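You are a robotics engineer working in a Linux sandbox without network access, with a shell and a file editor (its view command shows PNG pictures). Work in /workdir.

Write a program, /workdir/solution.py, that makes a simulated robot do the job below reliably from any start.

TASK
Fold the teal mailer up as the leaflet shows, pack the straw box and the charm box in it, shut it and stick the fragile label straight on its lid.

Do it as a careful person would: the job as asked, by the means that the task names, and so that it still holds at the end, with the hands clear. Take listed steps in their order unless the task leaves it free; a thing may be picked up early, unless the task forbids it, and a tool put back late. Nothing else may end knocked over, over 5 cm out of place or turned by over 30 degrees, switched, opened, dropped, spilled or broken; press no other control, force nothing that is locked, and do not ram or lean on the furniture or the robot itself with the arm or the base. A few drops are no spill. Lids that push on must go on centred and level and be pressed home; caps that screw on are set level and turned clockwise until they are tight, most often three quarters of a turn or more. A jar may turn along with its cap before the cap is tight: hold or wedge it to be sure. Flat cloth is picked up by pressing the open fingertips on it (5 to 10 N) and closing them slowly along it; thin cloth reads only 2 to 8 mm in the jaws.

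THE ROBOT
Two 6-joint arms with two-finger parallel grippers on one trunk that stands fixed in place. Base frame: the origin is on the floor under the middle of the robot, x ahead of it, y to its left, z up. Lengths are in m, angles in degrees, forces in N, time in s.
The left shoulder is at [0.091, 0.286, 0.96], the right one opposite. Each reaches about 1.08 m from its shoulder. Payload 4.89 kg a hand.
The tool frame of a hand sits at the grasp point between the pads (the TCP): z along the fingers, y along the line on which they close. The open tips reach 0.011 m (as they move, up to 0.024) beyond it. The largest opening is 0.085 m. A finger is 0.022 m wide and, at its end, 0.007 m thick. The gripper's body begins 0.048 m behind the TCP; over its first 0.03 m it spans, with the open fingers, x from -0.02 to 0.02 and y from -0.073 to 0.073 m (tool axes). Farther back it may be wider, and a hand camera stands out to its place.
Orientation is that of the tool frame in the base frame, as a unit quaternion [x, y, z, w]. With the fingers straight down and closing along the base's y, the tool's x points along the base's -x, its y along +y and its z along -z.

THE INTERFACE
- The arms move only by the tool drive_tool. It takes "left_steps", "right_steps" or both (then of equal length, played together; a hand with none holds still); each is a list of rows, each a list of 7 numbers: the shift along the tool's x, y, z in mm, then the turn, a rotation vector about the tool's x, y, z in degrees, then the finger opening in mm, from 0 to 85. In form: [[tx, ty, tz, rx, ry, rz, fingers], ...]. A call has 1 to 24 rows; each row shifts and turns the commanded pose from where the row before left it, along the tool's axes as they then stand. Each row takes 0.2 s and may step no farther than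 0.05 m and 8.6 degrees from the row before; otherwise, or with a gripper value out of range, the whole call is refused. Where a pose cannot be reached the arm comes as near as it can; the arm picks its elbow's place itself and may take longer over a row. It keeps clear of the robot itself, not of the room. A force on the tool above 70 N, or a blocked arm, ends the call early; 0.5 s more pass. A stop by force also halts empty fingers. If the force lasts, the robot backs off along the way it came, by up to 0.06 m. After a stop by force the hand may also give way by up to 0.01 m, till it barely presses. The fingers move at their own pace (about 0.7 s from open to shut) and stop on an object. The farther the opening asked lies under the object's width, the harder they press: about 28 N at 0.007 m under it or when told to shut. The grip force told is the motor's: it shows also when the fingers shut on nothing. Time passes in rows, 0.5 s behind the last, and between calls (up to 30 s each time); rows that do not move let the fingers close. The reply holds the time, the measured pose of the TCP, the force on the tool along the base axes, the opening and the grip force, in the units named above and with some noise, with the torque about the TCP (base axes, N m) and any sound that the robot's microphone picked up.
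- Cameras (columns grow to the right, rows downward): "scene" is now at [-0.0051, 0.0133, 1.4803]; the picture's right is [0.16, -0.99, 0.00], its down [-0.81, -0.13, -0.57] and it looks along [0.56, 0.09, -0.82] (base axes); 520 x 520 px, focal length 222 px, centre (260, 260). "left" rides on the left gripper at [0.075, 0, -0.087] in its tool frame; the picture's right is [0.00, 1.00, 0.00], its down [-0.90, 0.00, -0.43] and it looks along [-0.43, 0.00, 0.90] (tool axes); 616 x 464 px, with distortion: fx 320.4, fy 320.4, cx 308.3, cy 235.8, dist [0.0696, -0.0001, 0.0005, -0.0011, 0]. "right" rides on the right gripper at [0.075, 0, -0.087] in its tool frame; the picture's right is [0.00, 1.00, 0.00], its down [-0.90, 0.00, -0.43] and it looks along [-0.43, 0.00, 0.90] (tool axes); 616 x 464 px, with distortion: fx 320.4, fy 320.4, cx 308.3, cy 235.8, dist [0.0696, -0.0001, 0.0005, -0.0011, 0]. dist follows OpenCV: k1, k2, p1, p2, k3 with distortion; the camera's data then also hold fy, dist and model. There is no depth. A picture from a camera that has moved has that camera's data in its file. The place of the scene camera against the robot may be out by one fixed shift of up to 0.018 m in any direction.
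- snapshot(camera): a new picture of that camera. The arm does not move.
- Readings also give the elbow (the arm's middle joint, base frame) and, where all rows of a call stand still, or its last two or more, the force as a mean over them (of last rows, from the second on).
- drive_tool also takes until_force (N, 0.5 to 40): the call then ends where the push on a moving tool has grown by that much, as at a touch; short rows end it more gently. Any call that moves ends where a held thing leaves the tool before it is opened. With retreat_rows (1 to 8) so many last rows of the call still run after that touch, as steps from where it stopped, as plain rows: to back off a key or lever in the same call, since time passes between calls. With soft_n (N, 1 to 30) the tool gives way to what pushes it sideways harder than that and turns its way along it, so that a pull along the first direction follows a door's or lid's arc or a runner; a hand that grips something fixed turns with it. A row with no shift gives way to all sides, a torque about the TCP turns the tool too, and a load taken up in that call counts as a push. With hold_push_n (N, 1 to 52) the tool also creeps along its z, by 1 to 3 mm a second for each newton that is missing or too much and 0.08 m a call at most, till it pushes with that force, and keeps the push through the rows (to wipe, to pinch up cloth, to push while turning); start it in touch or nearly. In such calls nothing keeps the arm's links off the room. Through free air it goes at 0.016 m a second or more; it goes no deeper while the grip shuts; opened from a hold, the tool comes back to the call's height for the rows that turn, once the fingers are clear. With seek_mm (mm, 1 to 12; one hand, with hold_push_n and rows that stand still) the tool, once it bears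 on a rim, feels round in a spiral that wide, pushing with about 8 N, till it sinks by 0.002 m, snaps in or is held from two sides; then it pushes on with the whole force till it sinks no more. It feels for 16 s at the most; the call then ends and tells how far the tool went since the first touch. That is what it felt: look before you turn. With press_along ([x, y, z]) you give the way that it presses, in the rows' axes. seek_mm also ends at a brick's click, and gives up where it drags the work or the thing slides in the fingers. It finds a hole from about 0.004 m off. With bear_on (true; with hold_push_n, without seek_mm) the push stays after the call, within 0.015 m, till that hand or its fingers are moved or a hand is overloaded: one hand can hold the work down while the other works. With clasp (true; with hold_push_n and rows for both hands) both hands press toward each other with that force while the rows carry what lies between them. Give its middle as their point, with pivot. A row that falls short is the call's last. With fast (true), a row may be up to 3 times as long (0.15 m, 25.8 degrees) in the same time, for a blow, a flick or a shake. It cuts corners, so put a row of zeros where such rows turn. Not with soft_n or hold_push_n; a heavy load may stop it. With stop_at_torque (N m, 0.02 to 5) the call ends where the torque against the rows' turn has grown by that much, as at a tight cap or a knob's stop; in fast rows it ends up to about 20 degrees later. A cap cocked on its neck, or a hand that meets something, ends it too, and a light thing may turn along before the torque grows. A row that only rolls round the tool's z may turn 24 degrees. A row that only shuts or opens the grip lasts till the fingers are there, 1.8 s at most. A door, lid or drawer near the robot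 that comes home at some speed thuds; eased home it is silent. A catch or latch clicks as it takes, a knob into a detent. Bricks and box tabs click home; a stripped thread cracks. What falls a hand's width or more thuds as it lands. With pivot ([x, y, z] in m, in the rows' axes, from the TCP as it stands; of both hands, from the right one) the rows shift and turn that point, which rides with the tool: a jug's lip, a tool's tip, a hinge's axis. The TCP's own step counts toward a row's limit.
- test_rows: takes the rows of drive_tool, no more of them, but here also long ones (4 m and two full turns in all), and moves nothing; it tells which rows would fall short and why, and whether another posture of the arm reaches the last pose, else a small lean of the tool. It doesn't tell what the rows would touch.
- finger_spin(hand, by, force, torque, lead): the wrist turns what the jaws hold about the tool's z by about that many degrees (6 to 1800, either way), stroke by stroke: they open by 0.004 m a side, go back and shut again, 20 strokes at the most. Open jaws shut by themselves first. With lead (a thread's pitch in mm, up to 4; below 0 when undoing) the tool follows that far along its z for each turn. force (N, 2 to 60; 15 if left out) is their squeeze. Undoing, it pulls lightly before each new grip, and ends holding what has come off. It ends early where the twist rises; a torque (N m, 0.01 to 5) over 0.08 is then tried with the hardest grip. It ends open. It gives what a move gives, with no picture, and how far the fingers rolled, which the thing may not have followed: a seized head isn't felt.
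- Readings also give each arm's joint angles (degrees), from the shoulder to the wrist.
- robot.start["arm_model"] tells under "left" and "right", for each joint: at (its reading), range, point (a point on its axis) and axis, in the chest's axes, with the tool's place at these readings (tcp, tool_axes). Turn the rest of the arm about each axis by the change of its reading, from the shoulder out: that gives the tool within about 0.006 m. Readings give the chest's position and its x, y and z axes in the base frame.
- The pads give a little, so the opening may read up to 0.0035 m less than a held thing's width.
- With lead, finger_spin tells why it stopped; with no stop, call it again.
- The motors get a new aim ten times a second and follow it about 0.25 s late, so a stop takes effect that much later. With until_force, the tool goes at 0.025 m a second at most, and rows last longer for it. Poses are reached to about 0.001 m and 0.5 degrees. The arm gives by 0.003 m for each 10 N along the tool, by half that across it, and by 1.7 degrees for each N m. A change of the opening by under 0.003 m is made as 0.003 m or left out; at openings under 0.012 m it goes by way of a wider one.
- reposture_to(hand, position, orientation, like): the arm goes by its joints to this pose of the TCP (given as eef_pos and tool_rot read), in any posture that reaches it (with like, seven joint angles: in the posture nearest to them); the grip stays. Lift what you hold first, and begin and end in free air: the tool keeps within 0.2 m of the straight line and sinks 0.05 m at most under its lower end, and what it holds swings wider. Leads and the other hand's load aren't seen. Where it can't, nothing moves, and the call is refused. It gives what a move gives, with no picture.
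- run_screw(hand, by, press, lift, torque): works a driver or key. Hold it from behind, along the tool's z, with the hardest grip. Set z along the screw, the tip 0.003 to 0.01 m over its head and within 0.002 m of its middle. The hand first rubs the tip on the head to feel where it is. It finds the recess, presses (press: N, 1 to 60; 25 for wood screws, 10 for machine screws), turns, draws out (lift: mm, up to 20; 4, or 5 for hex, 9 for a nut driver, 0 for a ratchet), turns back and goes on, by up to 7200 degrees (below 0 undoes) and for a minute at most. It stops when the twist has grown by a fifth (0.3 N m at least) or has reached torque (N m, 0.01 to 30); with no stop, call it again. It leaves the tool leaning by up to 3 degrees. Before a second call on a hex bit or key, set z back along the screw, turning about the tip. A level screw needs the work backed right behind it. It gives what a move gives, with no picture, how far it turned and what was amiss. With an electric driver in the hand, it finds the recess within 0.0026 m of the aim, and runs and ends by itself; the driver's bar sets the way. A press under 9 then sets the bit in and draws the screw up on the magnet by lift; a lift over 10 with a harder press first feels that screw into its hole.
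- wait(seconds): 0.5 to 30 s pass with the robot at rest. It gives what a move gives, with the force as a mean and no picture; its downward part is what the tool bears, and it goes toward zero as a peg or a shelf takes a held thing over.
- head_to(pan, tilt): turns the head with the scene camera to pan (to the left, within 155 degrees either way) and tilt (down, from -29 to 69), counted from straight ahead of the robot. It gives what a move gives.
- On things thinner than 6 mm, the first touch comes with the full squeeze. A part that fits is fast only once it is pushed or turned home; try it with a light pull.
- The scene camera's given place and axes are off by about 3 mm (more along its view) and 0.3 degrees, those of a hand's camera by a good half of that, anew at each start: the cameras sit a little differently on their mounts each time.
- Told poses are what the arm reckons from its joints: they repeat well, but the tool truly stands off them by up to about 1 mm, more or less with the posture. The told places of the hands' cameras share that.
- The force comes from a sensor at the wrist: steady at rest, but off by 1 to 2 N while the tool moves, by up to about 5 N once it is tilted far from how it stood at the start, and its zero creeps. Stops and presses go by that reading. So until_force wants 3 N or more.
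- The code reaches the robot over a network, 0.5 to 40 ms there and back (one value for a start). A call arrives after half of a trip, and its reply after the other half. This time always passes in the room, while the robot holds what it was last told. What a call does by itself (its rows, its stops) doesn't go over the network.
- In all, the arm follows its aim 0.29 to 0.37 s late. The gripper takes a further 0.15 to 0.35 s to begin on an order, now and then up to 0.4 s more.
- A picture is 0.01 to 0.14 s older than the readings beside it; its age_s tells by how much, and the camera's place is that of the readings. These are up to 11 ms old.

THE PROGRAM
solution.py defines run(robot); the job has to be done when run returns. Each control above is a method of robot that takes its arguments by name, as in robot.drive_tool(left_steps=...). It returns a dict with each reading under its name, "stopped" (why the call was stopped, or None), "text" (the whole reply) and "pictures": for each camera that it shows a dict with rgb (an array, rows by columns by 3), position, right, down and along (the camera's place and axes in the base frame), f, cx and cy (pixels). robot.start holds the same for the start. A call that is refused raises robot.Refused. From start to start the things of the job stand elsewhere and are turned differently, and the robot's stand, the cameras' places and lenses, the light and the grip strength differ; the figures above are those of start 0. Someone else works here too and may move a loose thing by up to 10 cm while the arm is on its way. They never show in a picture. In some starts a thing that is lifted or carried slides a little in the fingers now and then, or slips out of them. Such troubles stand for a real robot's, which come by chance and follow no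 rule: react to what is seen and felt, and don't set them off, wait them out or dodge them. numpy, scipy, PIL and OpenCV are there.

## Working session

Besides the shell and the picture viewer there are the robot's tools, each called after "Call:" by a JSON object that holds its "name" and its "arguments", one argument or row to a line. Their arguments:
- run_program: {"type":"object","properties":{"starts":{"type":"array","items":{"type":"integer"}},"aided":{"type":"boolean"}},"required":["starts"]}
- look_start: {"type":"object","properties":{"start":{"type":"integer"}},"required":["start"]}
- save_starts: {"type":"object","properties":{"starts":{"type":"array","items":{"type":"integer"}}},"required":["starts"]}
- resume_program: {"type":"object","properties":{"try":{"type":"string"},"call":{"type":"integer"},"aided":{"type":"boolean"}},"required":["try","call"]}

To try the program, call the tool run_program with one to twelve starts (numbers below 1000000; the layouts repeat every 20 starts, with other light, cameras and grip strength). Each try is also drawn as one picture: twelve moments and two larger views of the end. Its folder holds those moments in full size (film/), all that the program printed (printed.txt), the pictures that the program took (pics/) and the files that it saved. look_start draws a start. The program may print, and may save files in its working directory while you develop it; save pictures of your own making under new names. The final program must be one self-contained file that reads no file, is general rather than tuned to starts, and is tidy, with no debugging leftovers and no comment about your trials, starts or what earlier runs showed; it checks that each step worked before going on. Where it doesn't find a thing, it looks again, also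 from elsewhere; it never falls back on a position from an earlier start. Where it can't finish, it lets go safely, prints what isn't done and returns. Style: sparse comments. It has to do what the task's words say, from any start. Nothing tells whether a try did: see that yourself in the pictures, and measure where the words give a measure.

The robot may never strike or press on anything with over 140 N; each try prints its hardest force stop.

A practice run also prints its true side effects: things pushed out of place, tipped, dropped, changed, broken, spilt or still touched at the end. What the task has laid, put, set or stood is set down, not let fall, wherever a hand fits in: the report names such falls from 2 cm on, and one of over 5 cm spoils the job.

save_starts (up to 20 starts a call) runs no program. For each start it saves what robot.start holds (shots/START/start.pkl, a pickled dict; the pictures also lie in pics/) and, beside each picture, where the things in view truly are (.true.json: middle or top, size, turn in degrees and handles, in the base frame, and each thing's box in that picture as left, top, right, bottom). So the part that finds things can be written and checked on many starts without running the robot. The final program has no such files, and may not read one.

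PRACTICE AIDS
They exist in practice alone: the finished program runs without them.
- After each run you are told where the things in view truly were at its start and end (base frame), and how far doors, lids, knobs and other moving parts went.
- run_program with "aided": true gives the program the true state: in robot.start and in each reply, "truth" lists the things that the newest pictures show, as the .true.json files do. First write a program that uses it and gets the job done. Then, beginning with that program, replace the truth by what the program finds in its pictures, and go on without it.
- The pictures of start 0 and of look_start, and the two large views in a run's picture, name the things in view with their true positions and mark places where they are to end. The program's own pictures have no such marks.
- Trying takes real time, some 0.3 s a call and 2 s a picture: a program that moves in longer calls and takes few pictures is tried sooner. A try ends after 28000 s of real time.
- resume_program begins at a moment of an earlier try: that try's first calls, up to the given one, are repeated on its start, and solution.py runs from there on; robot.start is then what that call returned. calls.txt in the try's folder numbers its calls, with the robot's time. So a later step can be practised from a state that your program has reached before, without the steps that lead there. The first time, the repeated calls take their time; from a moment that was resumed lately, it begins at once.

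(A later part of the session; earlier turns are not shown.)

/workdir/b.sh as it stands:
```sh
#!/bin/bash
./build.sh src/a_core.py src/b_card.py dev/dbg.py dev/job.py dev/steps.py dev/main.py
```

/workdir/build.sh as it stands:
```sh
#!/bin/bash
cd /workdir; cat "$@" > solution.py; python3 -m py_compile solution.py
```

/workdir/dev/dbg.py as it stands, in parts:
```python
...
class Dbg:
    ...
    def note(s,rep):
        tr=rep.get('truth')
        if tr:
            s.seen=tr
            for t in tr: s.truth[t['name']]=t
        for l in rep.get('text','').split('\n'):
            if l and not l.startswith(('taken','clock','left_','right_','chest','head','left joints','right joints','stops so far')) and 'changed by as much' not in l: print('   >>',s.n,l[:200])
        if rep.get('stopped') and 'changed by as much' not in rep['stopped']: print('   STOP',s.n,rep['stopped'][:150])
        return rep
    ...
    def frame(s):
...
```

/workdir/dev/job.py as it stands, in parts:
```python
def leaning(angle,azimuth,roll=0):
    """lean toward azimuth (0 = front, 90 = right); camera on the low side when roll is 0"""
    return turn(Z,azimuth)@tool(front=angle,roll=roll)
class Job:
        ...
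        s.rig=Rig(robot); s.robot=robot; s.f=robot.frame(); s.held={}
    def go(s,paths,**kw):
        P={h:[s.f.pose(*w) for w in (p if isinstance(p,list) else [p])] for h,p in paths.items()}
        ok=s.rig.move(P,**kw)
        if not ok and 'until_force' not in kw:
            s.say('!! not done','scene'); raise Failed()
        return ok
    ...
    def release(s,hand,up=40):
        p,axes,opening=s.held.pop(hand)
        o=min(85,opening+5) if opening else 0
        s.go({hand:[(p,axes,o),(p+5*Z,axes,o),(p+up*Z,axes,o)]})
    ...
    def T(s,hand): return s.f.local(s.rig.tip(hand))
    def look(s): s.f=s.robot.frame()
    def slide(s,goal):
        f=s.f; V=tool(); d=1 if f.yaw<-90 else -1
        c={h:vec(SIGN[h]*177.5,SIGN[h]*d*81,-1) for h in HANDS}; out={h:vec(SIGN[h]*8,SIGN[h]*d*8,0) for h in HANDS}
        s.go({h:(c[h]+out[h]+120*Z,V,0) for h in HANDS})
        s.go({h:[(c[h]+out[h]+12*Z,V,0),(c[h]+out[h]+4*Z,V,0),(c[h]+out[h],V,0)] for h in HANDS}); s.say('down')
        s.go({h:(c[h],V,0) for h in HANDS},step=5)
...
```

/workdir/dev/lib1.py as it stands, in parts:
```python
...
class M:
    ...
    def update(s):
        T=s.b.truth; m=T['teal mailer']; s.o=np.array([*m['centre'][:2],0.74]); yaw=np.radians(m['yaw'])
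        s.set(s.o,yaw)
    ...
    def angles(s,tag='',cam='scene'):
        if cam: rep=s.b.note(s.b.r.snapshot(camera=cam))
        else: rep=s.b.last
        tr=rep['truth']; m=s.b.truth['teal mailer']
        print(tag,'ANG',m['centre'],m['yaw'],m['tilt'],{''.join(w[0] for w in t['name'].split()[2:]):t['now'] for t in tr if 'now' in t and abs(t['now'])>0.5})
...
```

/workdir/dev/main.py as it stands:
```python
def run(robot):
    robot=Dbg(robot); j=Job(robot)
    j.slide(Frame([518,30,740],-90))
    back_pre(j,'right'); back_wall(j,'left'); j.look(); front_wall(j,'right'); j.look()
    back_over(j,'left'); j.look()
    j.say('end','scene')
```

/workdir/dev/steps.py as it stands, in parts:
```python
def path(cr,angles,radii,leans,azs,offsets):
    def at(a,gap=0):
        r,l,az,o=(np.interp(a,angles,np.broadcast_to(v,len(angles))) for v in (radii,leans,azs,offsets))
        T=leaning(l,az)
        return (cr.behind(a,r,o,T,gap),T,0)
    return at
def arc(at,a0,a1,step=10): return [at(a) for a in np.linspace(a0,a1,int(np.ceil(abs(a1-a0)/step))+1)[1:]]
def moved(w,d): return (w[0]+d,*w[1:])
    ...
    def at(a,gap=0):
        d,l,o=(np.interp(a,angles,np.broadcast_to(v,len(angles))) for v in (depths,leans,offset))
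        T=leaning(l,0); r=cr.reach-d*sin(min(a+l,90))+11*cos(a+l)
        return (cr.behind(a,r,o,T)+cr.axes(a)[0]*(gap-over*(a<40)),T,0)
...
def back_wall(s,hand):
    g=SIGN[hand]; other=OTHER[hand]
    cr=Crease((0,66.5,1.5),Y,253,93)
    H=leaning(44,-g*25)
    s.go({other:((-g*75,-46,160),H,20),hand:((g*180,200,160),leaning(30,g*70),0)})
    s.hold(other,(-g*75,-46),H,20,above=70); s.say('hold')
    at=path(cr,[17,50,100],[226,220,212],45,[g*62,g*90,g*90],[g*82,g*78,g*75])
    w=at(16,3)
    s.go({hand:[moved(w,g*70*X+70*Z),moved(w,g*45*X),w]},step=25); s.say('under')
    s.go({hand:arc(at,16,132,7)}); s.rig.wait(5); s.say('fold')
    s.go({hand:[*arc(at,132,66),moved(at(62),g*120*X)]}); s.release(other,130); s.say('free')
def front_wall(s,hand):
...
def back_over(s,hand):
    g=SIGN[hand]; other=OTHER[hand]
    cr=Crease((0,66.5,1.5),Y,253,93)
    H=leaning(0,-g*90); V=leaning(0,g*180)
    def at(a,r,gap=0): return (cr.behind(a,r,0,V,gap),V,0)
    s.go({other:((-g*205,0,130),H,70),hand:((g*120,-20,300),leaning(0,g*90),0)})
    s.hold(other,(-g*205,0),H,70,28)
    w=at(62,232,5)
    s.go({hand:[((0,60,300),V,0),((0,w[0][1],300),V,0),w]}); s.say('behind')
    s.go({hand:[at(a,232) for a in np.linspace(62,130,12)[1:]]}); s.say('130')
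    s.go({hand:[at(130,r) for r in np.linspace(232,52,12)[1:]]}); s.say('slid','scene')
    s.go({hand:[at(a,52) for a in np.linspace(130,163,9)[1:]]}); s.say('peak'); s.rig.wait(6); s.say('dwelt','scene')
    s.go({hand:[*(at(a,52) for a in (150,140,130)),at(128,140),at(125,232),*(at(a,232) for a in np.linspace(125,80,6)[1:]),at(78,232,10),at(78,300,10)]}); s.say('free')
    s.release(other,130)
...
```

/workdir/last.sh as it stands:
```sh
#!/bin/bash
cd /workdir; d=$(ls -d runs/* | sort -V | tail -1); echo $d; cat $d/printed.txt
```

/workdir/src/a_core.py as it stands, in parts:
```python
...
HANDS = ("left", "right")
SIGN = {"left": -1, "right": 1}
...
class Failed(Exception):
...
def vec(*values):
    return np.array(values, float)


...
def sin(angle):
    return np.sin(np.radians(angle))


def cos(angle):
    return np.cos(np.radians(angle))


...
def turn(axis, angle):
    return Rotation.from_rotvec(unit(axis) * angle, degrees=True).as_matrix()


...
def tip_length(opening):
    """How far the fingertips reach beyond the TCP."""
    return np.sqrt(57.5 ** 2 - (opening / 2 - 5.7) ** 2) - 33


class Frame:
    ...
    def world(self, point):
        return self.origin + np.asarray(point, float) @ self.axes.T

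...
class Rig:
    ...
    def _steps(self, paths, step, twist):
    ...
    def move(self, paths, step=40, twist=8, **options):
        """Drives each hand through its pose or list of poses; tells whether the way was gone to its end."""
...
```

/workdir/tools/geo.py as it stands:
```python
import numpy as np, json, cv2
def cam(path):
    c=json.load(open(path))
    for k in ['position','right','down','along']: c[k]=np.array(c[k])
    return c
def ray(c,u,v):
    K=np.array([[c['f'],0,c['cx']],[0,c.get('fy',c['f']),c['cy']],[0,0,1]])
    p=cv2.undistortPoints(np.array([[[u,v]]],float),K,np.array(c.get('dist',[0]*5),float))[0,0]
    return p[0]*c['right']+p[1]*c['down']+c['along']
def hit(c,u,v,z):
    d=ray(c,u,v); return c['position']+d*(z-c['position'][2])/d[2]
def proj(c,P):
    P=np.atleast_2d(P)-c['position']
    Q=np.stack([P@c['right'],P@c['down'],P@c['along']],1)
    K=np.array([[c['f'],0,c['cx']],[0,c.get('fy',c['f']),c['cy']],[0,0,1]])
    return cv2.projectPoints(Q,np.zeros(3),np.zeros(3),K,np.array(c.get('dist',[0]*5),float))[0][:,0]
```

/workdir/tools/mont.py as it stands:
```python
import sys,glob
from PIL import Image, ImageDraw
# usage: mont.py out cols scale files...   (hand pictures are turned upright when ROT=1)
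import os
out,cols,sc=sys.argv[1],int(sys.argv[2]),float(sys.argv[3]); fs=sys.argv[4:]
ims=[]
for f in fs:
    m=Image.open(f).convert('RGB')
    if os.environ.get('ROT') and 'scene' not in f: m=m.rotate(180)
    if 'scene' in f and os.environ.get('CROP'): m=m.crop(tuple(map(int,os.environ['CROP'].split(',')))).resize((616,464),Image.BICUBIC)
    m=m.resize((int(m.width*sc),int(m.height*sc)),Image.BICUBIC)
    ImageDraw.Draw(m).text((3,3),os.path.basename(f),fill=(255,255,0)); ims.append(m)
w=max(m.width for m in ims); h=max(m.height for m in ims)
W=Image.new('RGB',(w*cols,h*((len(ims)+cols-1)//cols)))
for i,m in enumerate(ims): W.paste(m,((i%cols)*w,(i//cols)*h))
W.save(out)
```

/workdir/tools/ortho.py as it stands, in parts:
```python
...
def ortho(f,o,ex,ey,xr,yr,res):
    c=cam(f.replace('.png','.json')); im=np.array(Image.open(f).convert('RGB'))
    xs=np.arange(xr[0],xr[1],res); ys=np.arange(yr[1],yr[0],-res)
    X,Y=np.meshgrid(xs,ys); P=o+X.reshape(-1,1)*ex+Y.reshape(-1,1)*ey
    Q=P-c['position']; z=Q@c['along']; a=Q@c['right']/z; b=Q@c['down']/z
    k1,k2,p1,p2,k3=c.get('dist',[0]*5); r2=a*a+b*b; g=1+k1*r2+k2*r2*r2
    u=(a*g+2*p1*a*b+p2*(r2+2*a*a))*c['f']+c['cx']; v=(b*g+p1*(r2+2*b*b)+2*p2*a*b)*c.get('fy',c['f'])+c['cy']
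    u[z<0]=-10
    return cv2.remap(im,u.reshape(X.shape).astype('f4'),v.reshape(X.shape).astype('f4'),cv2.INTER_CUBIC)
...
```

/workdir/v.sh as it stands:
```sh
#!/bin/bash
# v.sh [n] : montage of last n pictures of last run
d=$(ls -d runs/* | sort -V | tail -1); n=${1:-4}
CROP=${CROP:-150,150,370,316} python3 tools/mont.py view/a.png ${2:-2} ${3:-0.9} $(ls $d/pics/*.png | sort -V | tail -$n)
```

Call:
{"name": "run_program", "arguments": {
  "starts": [10],
  "aided": true
}}

```text
start 10: the program crashed; ended at 113 s after 51 calls; force stops 0; side effects: order box right inner is still touched; order label is still touched; picture: runs/024_start10/film.png
truly, at the start (base frame, m): teal mailer middle [0.615, 0.034, 0.741], turned -86.0 degrees; straw box middle [0.575, 0.396, 0.749], turned -69.0 degrees; teal mailer inside top [0.619, 0.034, 0.743], turned -86.0 degrees; charm box middle [0.681, 0.387, 0.75], turned -96.0 degrees; fragile label middle [0.612, -0.296, 0.815], turned -103.0 degrees; teal mailer right front ear middle [0.528, -0.108, 0.741], turned to -0.0 degrees (shut 90.0, open 0.0); teal mailer right wall top middle [0.629, -0.142, 0.741], turned to 0.0 degrees (shut 90.0, open 0.0); teal mailer right outer wall middle [0.626, -0.107, 0.741], turned to 0.0 degrees (shut 90.0, open 0.0); teal mailer right inner wall middle [0.631, -0.178, 0.741], turned to 0.0 degrees (shut 90.0, open 0.0); label feeder middle [0.649, -0.305, 0.777], turned -103.0 degrees; teal mailer front wall middle [0.517, 0.026, 0.741], turned to 0.0 degrees (shut 90.0, open 0.0); teal mailer right back ear middle [0.723, -0.093, 0.741], turned to 0.0 degrees (shut 90.0, open 0.0); teal mailer left front ear middle [0.507, 0.161, 0.741], turned to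 -0.0 degrees (shut 90.0, open 0.0); teal mailer left inner wall middle [0.599, 0.246, 0.741], turned to 0.0 degrees (shut 90.0, open 0.0); teal mailer left wall top middle [0.602, 0.21, 0.741], turned to 0.0 degrees (shut 90.0, open 0.0); teal mailer left outer wall middle [0.604, 0.175, 0.741], turned to 0.0 degrees (shut 90.0, open 0.0)
truly, at the end (base frame, m): teal mailer middle [0.398, -0.192, 0.742], turned -58.0 degrees; straw box middle [0.575, 0.396, 0.749], turned -69.0 degrees; teal mailer inside top [0.402, -0.19, 0.743], turned -58.0 degrees; charm box middle [0.681, 0.387, 0.75], turned -96.0 degrees; fragile label middle [0.613, -0.295, 0.815], turned -104.0 degrees; teal mailer right inner wall middle [0.509, -0.373, 0.741], turned to 1.4 degrees (shut 90.0, open 0.0); teal mailer right wall top middle [0.491, -0.343, 0.741], turned to -1.1 degrees (shut 90.0, open 0.0); teal mailer back wall middle [0.472, -0.147, 0.767], turned to 51.6 degrees (shut 90.0, open 0.0); teal mailer right outer wall middle [0.472, -0.313, 0.742], turned to -0.2 degrees (shut 90.0, open 0.0); teal mailer right back ear middle [0.537, -0.264, 0.77], turned to 12.3 degrees (shut 90.0, open 0.0); teal mailer right front ear middle [0.391, -0.355, 0.76], turned to -0.0 degrees (shut 90.0, open 0.0); teal mailer front wall middle [0.32, -0.241, 0.761], turned to 37.1 degrees (shut 90.0, open 0.0); teal mailer lid middle [0.534, -0.109, 0.83], turned to -16.6 degrees (shut 90.0, open 0.0); teal mailer left back ear middle [0.4, -0.033, 0.767], turned to 2.0 degrees (shut 90.0, open 0.0); teal mailer left outer wall middle [0.324, -0.072, 0.741], turned to -0.9 degrees (shut 90.0, open 0.0); label feeder middle [0.65, -0.304, 0.777], turned -104.0 degrees
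truly, parts that move: teal mailer right front ear turns from 90 (shut) to 0 (open) degrees: -0 at the start, -0 to -0 on the way, -0 at the end; teal mailer right wall top turns from 90 (shut) to 0 (open) degrees: 0 at the start, -1.1 to 0 on the way, -1.1 at the end; teal mailer right outer wall turns from 90 (shut) to 0 (open) degrees: 0 at the start, -0.2 to 2.5 on the way, -0.2 at the end; teal mailer right inner wall turns from 90 (shut) to 0 (open) degrees: 0 at the start, -0.2 to 1.4 on the way, 1.4 at the end; teal mailer front wall turns from 90 (shut) to 0 (open) degrees: 0 at the start, 0 to 77.9 on the way, 37.1 at the end; teal mailer right back ear turns from 90 (shut) to 0 (open) degrees: 0 at the start, 0 to 12.3 on the way, 12.3 at the end; teal mailer left front ear turns from 90 (shut) to 0 (open) degrees: -0 at the start, -3.3 to 60 on the way, 28.7 at the end; teal mailer left inner wall turns from 90 (shut) to 0 (open) degrees: 0 at the start, 0 to 0 on the way, -0 at the end
ar: 36 N
   >> 45 hardest press of base, trunk or arm so far: 36 N
#45 behind | l[  0 201 193] F[0.4 0.5 0.9] w0 r[205  -2   1] F[ -4.  -14.3  53.9] w79 | [398, -192, 742] -58 t0 bw=52 fw=37 llw=1 l=-17 rbe=12 riw=1 rlw=12 rwt=-1 tf=1
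   >> 46 hardest press of base, trunk or arm so far: 36 N
#46 130 | l[  0 -75 184] F[ 0.4 -0.5  0.7] w0 r[205  -1   1] F[ -4.3 -13.1  53.2] w79 | [398, -192, 742] -58 t0 bw=52 fw=37 lfe=29 low=-1 l=-17 rbe=12 riw=1 rlw=12 rwt=-1
   >> 47 hardest press of base, trunk or arm so far: 36 N
#48 slid | l[-1 41 48] F[0.1 0.  1.2] w0 r[205  -1   1] F[ -3.4 -13.7  53.4] w80 | [398, -192, 742] -58 t0 bw=52 fw=37 lbe=2 llw=1 l=-17 rbe=12 riw=1 rlw=12 rwt=-1
   >> 49 hardest press of base, trunk or arm so far: 36 N
#49 peak | l[-1 18 21] F[0.2 0.4 0.7] w0 r[205  -1   1] F[ -3.6 -13.6  53.5] w80 | [398, -192, 742] -58 t0 bw=52 fw=37 lbe=2 low=-1 l=-17 rbe=12 riw=1 rwt=-1
   >> 50 hardest press of base, trunk or arm so far: 36 N
#51 dwelt | l[-1 18 21] F[0.  0.2 0.4] w0 r[205  -1   1] F[ -3.4 -12.7  52.8] w80 | [398, -192, 742] -58 t0 bw=52 fw=37 lbe=2 low=-1 l=-17 rbe=12 riw=1 rwt=-1
Traceback (most recent call last):
  File "solution.py", line 348, in run
    back_over(j,'left'); j.look()
    ~~~~~~~~~^^^^^^^^^^
  File "solution.py", line 331, in back_over
    s.go({hand:[*(at(a,52) for a in (150,140,130)),at(128,140),at(125,232),*(at(a,232) for a in np.linspace(125,80,6)[1:]),at(78,232,10),at(78,300,10)]}); s.say('free')
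                                                                                                                                         ~~^^^^^^^^^^^
  File "solution.py", line 323, in at
    def at(a,r,gap=0): return (cr.behind(a,r,0,V,gap),V,0)
                               ~~~~~~~~~^^^^^^^^^^^^^
  File "solution.py", line 169, in behind
    return self.base + vec(radius, offset, -CARD / 2 - gap - points[under, 2].max()) @ panel
                                                             ~~~~~~~~~~~~~~~~~~~~^^
ValueError: zero-size array to reduction operation maximum which has no identity
```

```bash
cd /workdir && ./last.sh | grep -v 'hardest press' | cut -c1-220 | head -30
```

```text
runs/024_start10
#2 down | l[-186   90   -1] F[0.4 0.2 0.3] w0 r[186 -89   0] F[ 0.3 -1.6  2.4] w0 | [615, 34, 741] -86 t0 
#4 slid | l[-179   81   -1] F[0.  0.3 0.5] w0 r[177 -81  -1] F[0.9 1.3 2.4] w0 | [528, 31, 742] -87 t0 
err [10.2  1.   0. ] 2.666082490324513
#11 wedge | l[25 98  7] F[-2.1  0.5 24.3] w36 r[  30 -133  -19] F[-1.  -2.8  3.5] w0 | [529, 30, 742] -87 t0 
#12 20 | l[25 98  7] F[-1.8  1.5 24.1] w36 r[  30 -123   49] F[-0.1 -2.9  1.7] w0 | [532, 30, 762] -87 t18 bw=18 fw=5 low=2 row=2
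#13 62 | l[25 98  7] F[-1.2  0.8 24.8] w36 r[ 30 -35 158] F[ 0.2 -2.   0.1] w0 | [562, 32, 799] -88 t60 bw=60 fw=5 low=2 row=2
#17 free | l[ 25  97 169] F[0.3 0.6 0.1] w40 r[  59 -169  149] F[-0.5  0.  -0.4] w0 | [535, 30, 771] -87 t26 bw=26 fw=1 low=1 row=1
#21 hold | l[-179  200  161] F[-0.4  1.   0. ] w0 r[ 74 -45  10] F[-0.1  0.2 25. ] w20 | [528, 30, 741] -87 t0 bw=25 fw=1
#22 under | l[-81 294  28] F[-1.9  3.6  0.6] w0 r[ 75 -45  10] F[-0.7 -0.2 25. ] w20 | [528, 30, 741] -88 t0 bw=19 fw=1 l=-2
#24 fold | l[-76 -67 167] F[-1.3  1.7  1.2] w0 r[ 75 -45  10] F[ 0.1  0.4 24.6] w20 | [529, 30, 741] -88 t0 bw=126 fw=1 l=8 tf=2
#26 free | l[-197  189  184] F[-0.7  0.8  0.4] w0 r[ 75 -46 141] F[-1.8  1.5  5.1] w25 | [529, 30, 741] -88 t0 bw=68 fw=1 l=1
   >> 31 the right forearm leant on something, up to 37 N
   >> 32 the right forearm leant on something, up to 4 N
#32 wedge | l[11 28  7] F[-1.9  1.8 29.6] w0 r[  27 -140  -14] F[ -1.2 -19.8  15.7] w0 | [390, -171, 787] -69 t28 bw=51 fw=78 lbe=1 llw=8 low=-6 l=-38 rlw=12 tf=10
   >> 33 the right forearm leant on something, up to 4 N
#33 30 | l[11 29  7] F[-2.4  1.5 29.8] w0 r[  28 -126   14] F[-2.6 -0.8  2.5] w0 | [402, -166, 811] -67 t49 bw=62 fw=55 lbe=8 lfe=-3 llw=11 low=-2 l=-20 rlw=14 tf=5
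#34 fold | l[10 30  7] F[-3.4  3.1 29.1] w0 r[ 62 -46  36] F[-1.3 -0.5  2.9] w0 | [417, -183, 803] -63 t45 bw=56 fw=37 lbe=3 lfe=60 llw=6 low=-2 l=-17 rlw=31 tf=5
#35 fold | l[10 30  7] F[-3.8  3.2 29. ] w0 r[ 62 -29  17] F[-0.7  0.2  4.1] w0 | [414, -185, 799] -63 t41 bw=51 fw=37 lbe=3 lfe=29 llw=6 low=-2 l=-17 rlw=31 tf=5
#36 dwelt | l[10 29  7] F[-4.1  3.5 29.1] w0 r[ 61 -29  17] F[-1.2 -0.4  4.2] w0 | [414, -185, 800] -63 t41 bw=51 fw=37 lbe=4 lfe=29 llw=7 low=-2 l=-17 rlw=30 tf=5
#39 free | l[10 29  7] F[-4.3  3.5 28.8] w0 r[  40 -102  147] F[-0.9  0.2  1.7] w0 | [414, -184, 800] -63 t41 bw=51 fw=37 lbe=4 lfe=29 llw=7 low=-2 l=-17 rlw=30 tf=5
#45 behind | l[  0 201 193] F[0.4 0.5 0.9] w0 r[205  -2   1] F[ -4.  -14.3  53.9] w79 | [398, -192, 742] -58 t0 bw=52 fw=37 llw=1 l=-17 rbe=12 riw=1 rlw=12 rwt=-1 tf=1
#46 130 | l[  0 -75 184] F[ 0.4 -0.5  0.7] w0 r[205  -1   1] F[ -4.3 -13.1  53.2] w79 | [398, -192, 742] -58 t0 bw=52 fw=37 lfe=29 low=-1 l=-17 rbe=12 riw=1 rlw=12 rwt=-1
#48 slid | l[-1 41 48] F[0.1 0.  1.2] w0 r[205  -1   1] F[ -3.4 -13.7  53.4] w80 | [398, -192, 742] -58 t0 bw=52 fw=37 lbe=2 llw=1 l=-17 rbe=12 riw=1 rlw=12 rwt=-1
#49 peak | l[-1 18 21] F[0.2 0.4 0.7] w0 r[205  -1   1] F[ -3.6 -13.6  53.5] w80 | [398, -192, 742] -58 t0 bw=52 fw=37 lbe=2 low=-1 l=-17 rbe=12 riw=1 rwt=-1
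#51 dwelt | l[-1 18 21] F[0.  0.2 0.4] w0 r[205  -1   1] F[ -3.4 -12.7  52.8] w80 | [398, -192, 742] -58 t0 bw=52 fw=37 lbe=2 low=-1 l=-17 rbe=12 riw=1 rwt=-1
Traceback (most recent call last):
```

View /workdir/runs/024_start10/film.png

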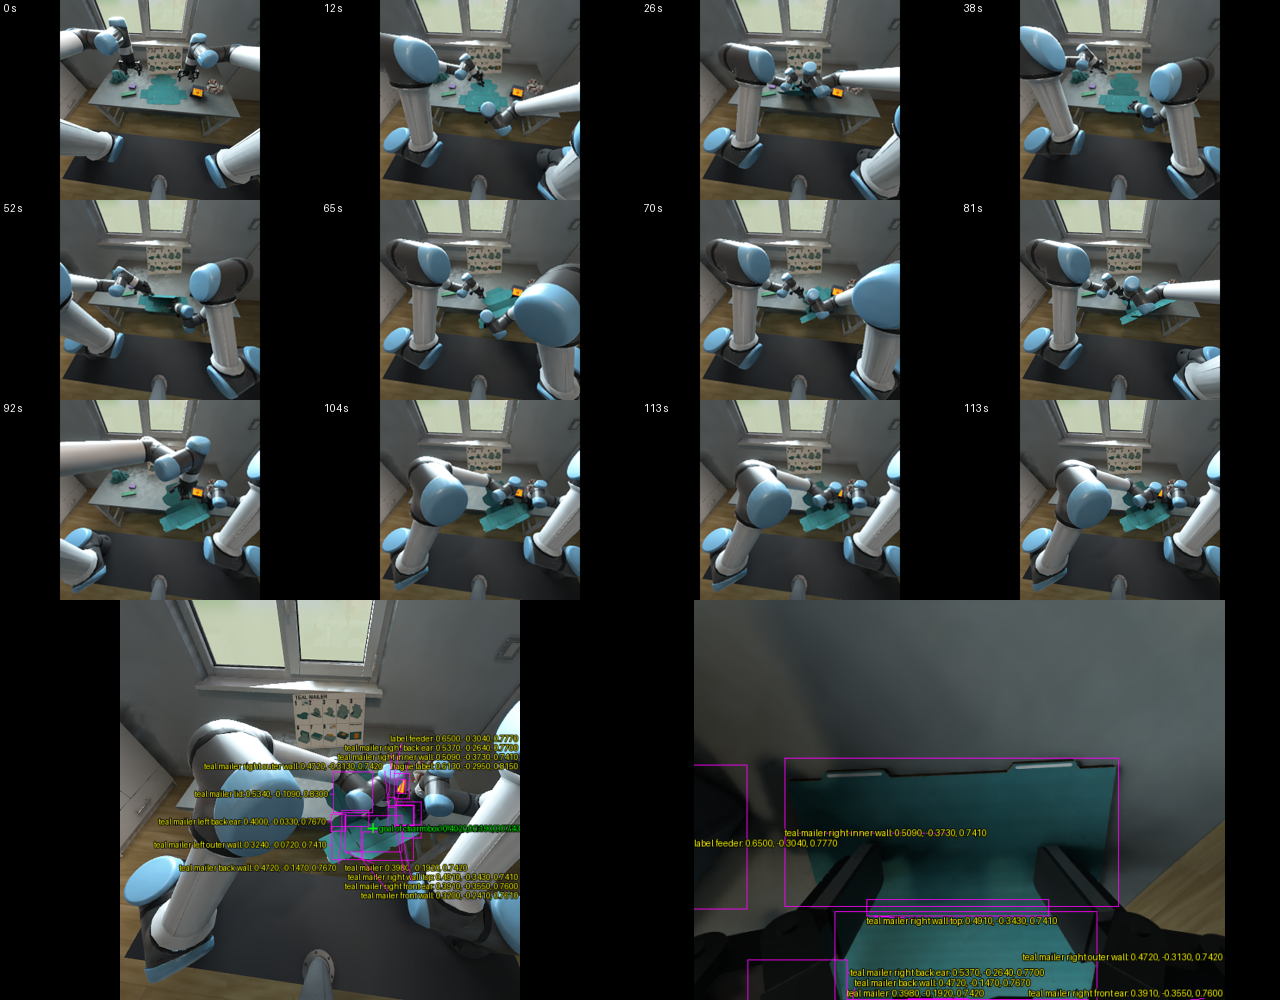

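```bash
cd /workdir && cat > /tmp/o.py <<'E'
import sys,json; sys.path.insert(0,'tools')
from ortho import *
import glob
# find a top-down-ish hand picture covering the flat blank to re-measure outlines
for s in (1,3,10,11,12,6):
    for c in ('left','right'):
        f=f'shots/{s}/pics/000_{c}.png'; C=cam(f.replace('.png','.json'))
        T={t['name']:t for t in json.load(open(f'shots/{s}/pics/000_scene.true.json'))['things']}
        m=T['teal mailer']; print(s,c,np.round(C['position']-m['centre'],2),m['yaw'])
E
python3 /tmp/o.py; python3 - <<'E'
import json,numpy as np,glob
# pivots in mailer frame from all truth files (flat)
acc={}
for f in glob.glob('/workdir/shots/*/pics/*.true.json'):
    T={t['name']:t for t in json.load(open(f))['things']}
    if 'teal mailer' not in T: continue
    m=T['teal mailer']; a=np.radians(m['yaw']); R=np.array([[np.cos(a),-np.sin(a)],[np.sin(a),np.cos(a)]])
    for n,t in T.items():
        if 'pivot' in t:
            for k in ('pivot','centre'):
                acc.setdefault((n,k),[]).append((np.array(t[k][:2])-m['centre'][:2])@R*1000)
            if 'handles' in t: acc.setdefault((n,'h'),[]).append((np.array(t['handles'][0][:2])-m['centre'][:2])@R*1000)
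for k in sorted(acc): print(k,len(acc[k]),np.round(np.mean(acc[k],0),1))
E
```

```text
1 left [-0.14  0.31  0.43] -76.0
1 right [-0.09 -0.16  0.41] -76.0
3 left [-0.04  0.25  0.4 ] -119.0
3 right [-0.12 -0.14  0.33] -119.0
10 left [-0.19  0.22  0.42] -86.0
10 right [-0.15 -0.17  0.36] -86.0
11 left [-0.09  0.22  0.42] -92.0
11 right [-0.01 -0.25  0.38] -92.0
12 left [-0.06  0.32  0.43] -99.0
12 right [-0.11 -0.14  0.42] -99.0
6 left [-0.12  0.25  0.39] -60.0
6 right [ 0.08 -0.25  0.35] -60.0
('teal mailer back wall', 'centre') 15 [-0.  99.2]
('teal mailer back wall', 'pivot') 15 [-0.3 66.5]
('teal mailer front wall', 'centre') 42 [ -0.1 -98.7]
('teal mailer front wall', 'pivot') 42 [ -0.2 -66.4]
('teal mailer left back ear', 'centre') 27 [-134.9   97.9]
('teal mailer left back ear', 'h') 27 [-159.2   94. ]
('teal mailer left back ear', 'pivot') 27 [-104.9  100. ]
('teal mailer left front ear', 'centre') 48 [-135.   -97.6]
('teal mailer left front ear', 'h') 48 [-159.6  -93.7]
('teal mailer left front ear', 'pivot') 48 [-105.   -99.6]
('teal mailer left inner wall', 'centre') 54 [-212.3    0. ]
('teal mailer left inner wall', 'h') 54 [-2.366e+02  2.000e-01]
('teal mailer left inner wall', 'pivot') 54 [-1.801e+02  1.000e-01]
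('teal mailer left lid wing', 'centre') 18 [-121.4  198. ]
('teal mailer left lid wing', 'h') 18 [-145.   212.2]
('teal mailer left lid wing', 'pivot') 18 [-97.2 194.8]
('teal mailer left outer wall', 'centre') 51 [-141.     0.2]
('teal mailer left outer wall', 'pivot') 51 [-1.083e+02  1.000e-01]
('teal mailer left wall top', 'centre') 54 [-1.769e+02  1.000e-01]
('teal mailer left wall top', 'pivot') 54 [-1.733e+02  1.000e-01]
('teal mailer lid', 'centre') 9 [  0.4 196.4]
('teal mailer lid', 'pivot') 9 [  0.2 131.6]
('teal mailer right back ear', 'centre') 39 [134.8  97.6]
('teal mailer right back ear', 'h') 39 [159.3  93.5]
('teal mailer right back ear', 'pivot') 39 [104.9  99.6]
('teal mailer right front ear', 'centre') 57 [134.7 -97.9]
('teal mailer right front ear', 'h') 57 [159.3 -94. ]
('teal mailer right front ear', 'pivot') 57 [104.8 -99.8]
('teal mailer right inner wall', 'centre') 54 [212.   -0.3]
('teal mailer right inner wall', 'h') 54 [236.4  -0.3]
('teal mailer right inner wall', 'pivot') 54 [180.   -0.2]
('teal mailer right lid wing', 'centre') 12 [121.9 197.2]
('teal mailer right lid wing', 'h') 12 [145.6 211.7]
('teal mailer right lid wing', 'pivot') 12 [ 97.5 194.4]
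('teal mailer right outer wall', 'centre') 54 [ 1.41e+02 -1.00e-01]
('teal mailer right outer wall', 'pivot') 54 [ 1.082e+02 -1.000e-01]
('teal mailer right wall top', 'centre') 54 [176.7  -0.2]
('teal mailer right wall top', 'pivot') 54 [ 1.732e+02 -1.000e-01]
('teal mailer tuck flap', 'centre') 9 [  0.7 290.8]
('teal mailer tuck flap', 'h') 9 [  0.8 311.3]
('teal mailer tuck flap', 'pivot') 9 [  0.8 261.2]
```

```bash
cd /workdir && cat > src/b_card.py <<'E'
CARD = 3.0
FINGER = np.array([(x, y * half, -back) for back, half in [(0, 3.8), *((b, 7.5) for b in range(2, 40))]
                   for x in (-11, 11) for y in (-1, 1)])


def mirrored(outline):
    return [*outline, *((-x, y) for x, y in reversed(outline))]


def blank():
    """Panels of the flat mailer: parent, a point on the crease, the way the panel lies from it, and its outline."""
    panels = {"floor": (None, (0, 0), Y, mirrored([(108.3, -66.5), (108.3, 66.5)])),
              "front": ("floor", (0, -66.5), -Y, mirrored([(11, -131.5), (104.8, -131.5), (104.8, -66.5)])),
              "back": ("floor", (0, 66.5), Y, mirrored([(104.8, 66.5), (104.8, 131.5)])),
              "lid": ("back", (0, 131.5), Y, mirrored([(97.3, 131.5), (97.3, 261.2)])),
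              "tuck": ("lid", (0, 261.2), Y, mirrored([(93, 261.2), (93, 300), (87, 314), (73, 320)]))}
    for side in HANDS:
        g = SIGN[side]
        flaps = {"outer": ("floor", 108.3, [(108.3, -68), (173.3, -68), (173.3, 68), (108.3, 68)]),
                 "top": (side + " outer", 173.3, [(173.3, -68), (180, -68), (180, 68), (173.3, 68)]),
                 "inner": (side + " top", 180, [(180, -63), (243.5, -61), (243.5, 61), (180, 63)]),
                 "wing": ("lid", 97.3, [(97.3, 133), (154, 187), (154, 233), (97.3, 253)])}
        for wall, end in (("front", -1), ("back", 1)):
            ear = [(104.8, 69), (168, 69), (168, 113), (143, 127), (104.8, 130)]
            flaps[wall + " ear"] = (wall, 104.8, [(x, end * y) for x, y in ear])
        for name, (parent, crease, outline) in flaps.items():
            panels[side + " " + name] = (parent, (g * crease, 0), g * X, [(g * x, y) for x, y in outline])
    return panels


PANELS = blank()


def spread(angles):
    """For each panel, the turn and shift that take its flat points (z from mid-card) into the mailer's frame."""
    placed = {None: (np.eye(3), CARD / 2 * Z)}
    for name, (parent, crease, out, _) in PANELS.items():
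        rot, shift = placed[parent]
        fold, pivot = turn(np.cross(out, Z), angles.get(name, 0)), vec(*crease, 0)
        placed[name] = rot @ fold, shift + rot @ (pivot - fold @ pivot)
    return placed


class Crease:
    """A fold line and the panel beyond it, which lies along `out` when flat and folds toward `up`."""

    def __init__(self, base, out, reach, half, up=Z):
        self.base, self.out, self.up, self.reach, self.half = vec(*base), out, up, reach, half
        self.along = np.cross(up, out)
        self.along *= np.sign(self.along @ (1, 1, 9))

    def axes(self, angle):
        return np.array([self.out * cos(angle) + self.up * sin(angle), self.along,
                         self.up * cos(angle) - self.out * sin(angle)])

    def behind(self, angle, radius, offset, axes, gap=0):
        """Where the shut fingertips stand when they touch the panel's outer face at that fold angle."""
        panel = self.axes(angle)
        points = FINGER @ axes.T @ panel.T + (radius, offset, 0)
        under = (points[:, 0] <= self.reach) & (np.abs(points[:, 1]) <= self.half)
        height = points[under, 2].max() if under.any() else 0
        return self.base + vec(radius, offset, -CARD / 2 - gap - height) @ panel

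E
cat > dev/chk.py <<'E'
# dev-only clearance checker
def _armpts(hand,p,R):
    g=1 if hand=='left' else -1
    M=np.diag([1,g,1.]); p=M@p; a=M@R[:,2]
    w=p-a*242; b=np.array([60,420,960.]); d=w-b; r=np.hypot(d[0],d[1])
    if r<134: return None
    t=np.arctan2(d[1],d[0])+np.arcsin(133/r)
    u=np.array([np.cos(t),np.sin(t),0]); n=np.array([-np.sin(t),np.cos(t),0])
    k=np.cross(n,a); k/=np.linalg.norm(k)
    if k@u<0 and a[2]<0: k=-k
    w2=w-k*100; w1=w2+n*127; q=w1+n*6-b; D=np.hypot(q@u,q[2])
    if D>815: return None
    al=np.arctan2(q[2],q@u)+np.arccos((425**2+D*D-392**2)/(2*425*D))
    e=b+425*(u*np.cos(al)+np.array([0,0,np.sin(al)]))-n*6
    L=lambda A,B,r,m:[(*(M@(A+(B-A)*s)),r) for s in np.linspace(0,1,m)]
    return np.array(L(e,w1,45,9)+L(w1,w2,50,4)+L(w2,w,55,4)+L(w,w+a*100,46,4))
def _hand(o):
    P=[];N=[]
    for L in (24,30,37,44,51,60,70,80,88,100):
        y=np.interp(L,[0,2,20,37,51,88],[3.8,7.5,8,17,31,61])+o/2*np.interp(L,[0,37,51,88],[1,1,.85,.28]); x=np.interp(L,[20,37,45],[11,13.5,19.5])
        for sx in (-1,1):
            for sy in (-1,1): P.append((sx*x,sy*y,-L)); N.append('link%d'%L)
    for L in (72,95,120,150):
        for a in range(0,360,30): P.append((37.5*cos(a),37.5*sin(a),-L)); N.append('body%d'%L)
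    for x in (45,62,92):
        for y in (-20,20):
            for L in (104,135): P.append((x,y,-L)); N.append('cam')
    return np.array(P,float),N
NAMES={'front wall':'front','back wall':'back','lid':'lid','tuck flap':'tuck'}
for _s in HANDS: NAMES.update({_s+' outer wall':_s+' outer',_s+' wall top':_s+' top',_s+' inner wall':_s+' inner',_s+' lid wing':_s+' wing',_s+' front ear':_s+' front ear',_s+' back ear':_s+' back ear'})
def true_angles(robot): return {v:robot.truth['teal mailer '+k]['now'] for k,v in NAMES.items() if 'teal mailer '+k in robot.truth}
_GRID={}
for _n,(_p,_c,_o,_l) in PANELS.items():
    _l=np.array(_l,'f4'); lo,hi=_l.min(0),_l.max(0)
    G=[(x,y,0) for x in np.linspace(lo[0],hi[0],int((hi[0]-lo[0])/5)+2) for y in np.linspace(lo[1],hi[1],int((hi[1]-lo[1])/5)+2) if cv2.pointPolygonTest(_l,(float(x),float(y)),True)>-0.1]
    _GRID[_n]=np.array(G)
def clearance(f,angles,steps):
    from scipy.spatial import cKDTree
    S=spread(angles); names=[n for n in PANELS for _ in _GRID[n]]
    tree=cKDTree(f.world(np.vstack([_GRID[n]@S[n][0].T+S[n][1] for n in PANELS])))
    out={}
    for h,poses in steps.items():
        best=(99,)
        for i,(p,R,o) in enumerate(poses):
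            P,N=_hand(o); W=p+R[:,2]*tip_length(o)+P@R.T; d,ix=tree.query(W); k=d.argmin()
            best=min(best,(round(d[k]-1.5),N[k],names[ix[k]],i)); k=W[:,2].argmin()
            if W[k,0]>f.origin[0]-130: best=min(best,(round(W[k,2]-740),N[k],'table',i))
            A=_armpts(h,p,R)
            if A is None: best=min(best,(-99,'reach','',i)); continue
            d,ix=tree.query(A[:,:3]); d=d-A[:,3]; k=d.argmin(); best=min(best,(round(d[k]),'arm%d'%k,names[ix[k]],i))
        out[h]=best+(len(poses),)
    return out
E
python3 - <<'E'
s=open('/workdir/dev/job.py').read()
s=s.replace("""        ok=s.rig.move(P,**kw)
""","""        if s.robot.truth and not fold:
            for h,c in clearance(s.f,true_angles(s.robot),s.rig._steps(P,8,4)).items():
                if c[0]<6: print('   near',s.robot.n+1,h,c)
        ok=s.rig.move(P,**kw)
""").replace("def go(s,paths,**kw):","def go(s,paths,fold=False,**kw):")
s=s.replace("""    def look(s): s.f=s.robot.frame()
""","""    def look(s):
        f=s.robot.frame(); d=np.linalg.norm(f.origin-s.f.origin)
        if d>25: raise Failed('moved %.0f'%d)
        s.f=f
    def park(s,hand,az=None): return ((SIGN[hand]*250,-40,170),leaning(0,SIGN[hand]*(45 if az is None else az)),0)
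""")
open('/workdir/dev/job.py','w').write(s)
s=open('/workdir/dev/steps.py').read()
import re
s=re.sub(r"s\.go\(\{hand:arc\(([^}]*)\}\)",r"s.go({hand:arc(\1},True)",s)
s=s.replace("s.go({hand:[*arc(at,132,66),moved(at(62),g*120*X)]}); s.release(other,130)","s.go({hand:[*arc(at,132,66),moved(at(62),g*160*X),s.park(hand)]},True); s.release(other,130)")
s=s.replace("s.go({other:((-g*205,0,130),H,70),hand:((g*120,-20,300),leaning(0,g*90),0)})","s.go({other:((-g*205,-10,150),H,70),hand:((g*60,-20,300),leaning(0,g*90),0)})")
s=s.replace("w=at(62,232,5)","w=at(58,238,3)").replace("[at(a,232) for a in np.linspace(62,130,12)[1:]]}","[at(a,r) for a,r in zip(np.linspace(58,130,12),np.linspace(238,225,12))]},True")
open('/workdir/dev/steps.py','w').write(s)
s=open('/workdir/dev/dbg.py').read()
s=s.replace("'stops so far'","'stops so far','hardest press'")
open('/workdir/dev/dbg.py','w').write(s)
E
sed -i 's#dev/dbg.py dev/job.py#dev/dbg.py dev/chk.py dev/job.py#' b.sh; ./b.sh; sed -n 20,30p runs/024_start10/calls.txt
```

```text
20 37.9 s drive_tool
21 38.7 s drive_tool
22 41.4 s drive_tool
23 46.3 s drive_tool
24 51.8 s wait
25 54.9 s drive_tool
26 56.7 s drive_tool
27 59.0 s drive_tool
28 60.6 s drive_tool
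29 61.8 s drive_tool
30 62.7 s drive_tool
```

Call:
{"name": "run_program", "arguments": {
  "starts": [10],
  "aided": true
}}

```text
start 10: the program ran to its end; ended at 122 s after 54 calls; force stops 0; side effects: none; picture: runs/025_start10/film.png
truly, at the start (base frame, m): teal mailer middle [0.615, 0.034, 0.741], turned -86.0 degrees; straw box middle [0.575, 0.396, 0.749], turned -69.0 degrees; teal mailer inside top [0.619, 0.034, 0.743], turned -86.0 degrees; charm box middle [0.681, 0.387, 0.75], turned -96.0 degrees; fragile label middle [0.612, -0.296, 0.815], turned -103.0 degrees; teal mailer right front ear middle [0.528, -0.108, 0.741], turned to -0.0 degrees (shut 90.0, open 0.0); teal mailer right wall top middle [0.629, -0.142, 0.741], turned to 0.0 degrees (shut 90.0, open 0.0); teal mailer right outer wall middle [0.626, -0.107, 0.741], turned to 0.0 degrees (shut 90.0, open 0.0); teal mailer right inner wall middle [0.631, -0.178, 0.741], turned to 0.0 degrees (shut 90.0, open 0.0); label feeder middle [0.649, -0.305, 0.777], turned -103.0 degrees; teal mailer front wall middle [0.517, 0.026, 0.741], turned to 0.0 degrees (shut 90.0, open 0.0); teal mailer right back ear middle [0.723, -0.093, 0.741], turned to 0.0 degrees (shut 90.0, open 0.0); teal mailer left front ear middle [0.507, 0.161, 0.741], turned to -0.0 degrees (shut 90.0, open 0.0); teal mailer left inner wall middle [0.599, 0.246, 0.741], turned to 0.0 degrees (shut 90.0, open 0.0); teal mailer left wall top middle [0.602, 0.21, 0.741], turned to 0.0 degrees (shut 90.0, open 0.0); teal mailer left outer wall middle [0.604, 0.175, 0.741], turned to 0.0 degrees (shut 90.0, open 0.0)
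truly, at the end (base frame, m): teal mailer middle [0.516, 0.028, 0.741], turned -92.0 degrees; straw box middle [0.575, 0.396, 0.749], turned -69.0 degrees; teal mailer inside top [0.52, 0.027, 0.743], turned -92.0 degrees; charm box middle [0.681, 0.387, 0.75], turned -96.0 degrees; fragile label middle [0.612, -0.296, 0.815], turned -103.0 degrees; teal mailer right lid wing middle [0.574, -0.096, 0.873], turned to 0.7 degrees (shut 90.0, open 0.0); teal mailer tuck flap middle [0.572, 0.026, 0.965], turned to 1.2 degrees (shut 90.0, open 0.0); teal mailer right back ear middle [0.591, -0.107, 0.773], turned to -25.4 degrees (shut 90.0, open 0.0); teal mailer right inner wall middle [0.51, -0.184, 0.742], turned to 0.5 degrees (shut 90.0, open 0.0); teal mailer right wall top middle [0.511, -0.149, 0.742], turned to -0.6 degrees (shut 90.0, open 0.0); teal mailer right outer wall middle [0.512, -0.113, 0.742], turned to 0.1 degrees (shut 90.0, open 0.0); teal mailer right front ear middle [0.431, -0.101, 0.773], turned to -30.2 degrees (shut 90.0, open 0.0); teal mailer lid middle [0.578, 0.026, 0.871], turned to 1.4 degrees (shut 90.0, open 0.0); label feeder middle [0.649, -0.305, 0.777], turned -103.0 degrees; teal mailer left lid wing middle [0.581, 0.147, 0.873], turned to -0.3 degrees (shut 90.0, open 0.0); teal mailer back wall middle [0.582, 0.026, 0.774], turned to 91.6 degrees (shut 90.0, open 0.0)
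truly, parts that move: teal mailer right front ear turns from 90 (shut) to 0 (open) degrees: -0 at the start, -57.7 to 0.1 on the way, -30.2 at the end; teal mailer right wall top turns from 90 (shut) to 0 (open) degrees: 0 at the start, -0.6 to 0 on the way, -0.6 at the end; teal mailer right outer wall turns from 90 (shut) to 0 (open) degrees: 0 at the start, -1 to 2.3 on the way, 0.1 at the end; teal mailer right inner wall turns from 90 (shut) to 0 (open) degrees: 0 at the start, 0 to 0.9 on the way, 0.5 at the end; teal mailer front wall turns from 90 (shut) to 0 (open) degrees: 0 at the start, 0 to 154.8 on the way, 90.3 at the end; teal mailer right back ear turns from 90 (shut) to 0 (open) degrees: 0 at the start, -54.8 to 0.1 on the way, -25.4 at the end; teal mailer left front ear turns from 90 (shut) to 0 (open) degrees: -0 at the start, -57.7 to -0 on the way, -30.3 at the end; teal mailer left inner wall turns from 90 (shut) to 0 (open) degrees: 0 at the start, 0 to 0 on the way, 0 at the end
 w20 | [527, 31, 741] -87 t0 bw=25 fw=1
   near 22 left (1, 'link80', 'left wing', 26, 32)
#22 under | l[-82 295  28] F[-3.6  3.1  1. ] w0 r[ 75 -45  10] F[-0.4 -1.9 25.7] w20 | [527, 31, 741] -88 t0 bw=19 fw=1 l=-2
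#24 fold | l[-75 -67 167] F[-1.   1.6  1.4] w0 r[ 75 -45  10] F[ 0.2 -0.7 25.5] w20 | [528, 31, 741] -88 t0 bw=126 fw=1 l=8 tf=2
#26 free | l[-250  -40  170] F[0.1 0.5 0.7] w0 r[ 75 -45 140] F[-1.3  2.1  5. ] w25 | [528, 31, 741] -88 t0 bw=67 fw=1 l=1
   near 29 left (4, 'link88', 'lid', 3, 4)
   near 30 left (4, 'link88', 'lid', 0, 2)
   near 32 right (5, 'link24', 'front', 3, 4)
#32 wedge | l[11 29  7] F[-1.8  3.2 26.2] w0 r[  28 -133  -18] F[-0.3 -1.6  3.1] w0 | [528, 30, 741] -88 t0 bw=66 fw=1 l=1
#33 30 | l[11 29  7] F[-2.1  2.9 26.6] w0 r[  28 -128   13] F[ 0.5 -4.5 -0.4] w0 | [528, 30, 741] -88 t0 bw=66 fw=28 l=1
#34 fold | l[11 29  7] F[-1.7  3.2 27. ] w0 r[ 61 -47  36] F[-2.6 -4.3  4.1] w0 | [528, 30, 741] -88 t0 bw=66 fw=128 l=1
#35 fold | l[10 30  7] F[-1.   7.7 24.7] w0 r[ 61 -32  22] F[  0.9 -15.7  16.2] w0 | [529, 30, 741] -88 t0 bw=66 fw=150 lfe=-37 l=1 rfe=-37
#36 dwelt | l[10 30  7] F[-0.9  7.2 24.7] w0 r[ 61 -31  19] F[-0.8 -9.2  9.1] w0 | [529, 30, 741] -87 t0 bw=66 fw=155 lfe=-58 l=1 rfe=-58
#39 free | l[10 30  7] F[-2.2  6.7 25.4] w0 r[  39 -102  147] F[-0.6  0.2  1.8] w0 | [529, 30, 741] -87 t0 bw=66 fw=91 lfe=-30 l=1 rfe=-30
   near 40 left (5, 'link88', 'back', 0, 20)
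#45 behind | l[  0 215 190] F[-0.1  1.2  1.2] w0 r[204   2   2] F[ 2.1 -3.1 28.4] w73 | [528, 31, 742] -87 t0 fw=91 rfe=-30 tf=1
#46 130 | l[  0 -71 180] F[-0.2  1.4  2.1] w0 r[204   1   2] F[ 1.9 -4.  28. ] w73 | [528, 31, 742] -87 t0 fw=91 l=8 rfe=-30 riw=1 rlw=-12 row=-1 tf=3
   near 47 left (1, 'cam', 'tuck', 31, 33)
#48 slid | l[ 0 41 49] F[-0.1  0.7  4. ] w0 r[204   2   2] F[ 1.1 -2.2 27.2] w73 | [529, 31, 742] -88 t0 bw=129 fw=91 rfe=-30 rlw=-5
   near 49 left (0, 'body72', 'lid', 7, 9)
#49 peak | l[ 0 25 36] F[-1.6 10.2 30.8] w0 r[204   1   2] F[ 1.6 -2.9 27.2] w73 | [525, 31, 741] -87 t0 bw=145 fw=90 lbe=-14 rbe=-14 rfe=-30
#51 dwelt | l[ 0 19 27] F[ 1.1 -0.3 12.6] w0 r[204   1   2] F[ 1.3 -2.9 27.1] w73 | [525, 31, 741] -87 t0 bw=155 fw=90 lbe=-55 l=-4 rbe=-55 rfe=-30
#52 free | l[  1 139 294] F[0.7 0.5 0.9] w0 r[204   2   2] F[ 1.8 -2.6 27.3] w73 | [525, 31, 742] -87 t0 bw=128 fw=90 l=1 rbe=-26 rfe=-30 rlw=1 tf=1
#54 end | l[-13 151 294] F[0.3 0.3 1.1] w0 r[200  28 133] F[-0.1  0.4 -0.3] w76 | [516, 28, 741] -92 t0 bw=92 l=1 rbe=-25 rfe=-30 tf=1
```

```bash
cd /workdir && ls runs/025_start10/pics runs/025_start10/film; CROP=180,150,400,316 ./v.sh 4 2 1.0
```

```text
runs/025_start10/film:
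00_0s.png
01_14s.png
02_28s.png
03_41s.png
04_54s.png
05_67s.png
06_84s.png
07_92s.png
08_107s.png
09_116s.png
10_122s.png
11_122s.png

runs/025_start10/pics:
000_left.json
000_left.png
000_right.json
000_right.png
000_scene.json
000_scene.png
051_right.json
051_right.png
052_scene.json
052_scene.png
064_scene.json
064_scene.png
068_scene.json
068_scene.png
072_scene.json
072_scene.png
```

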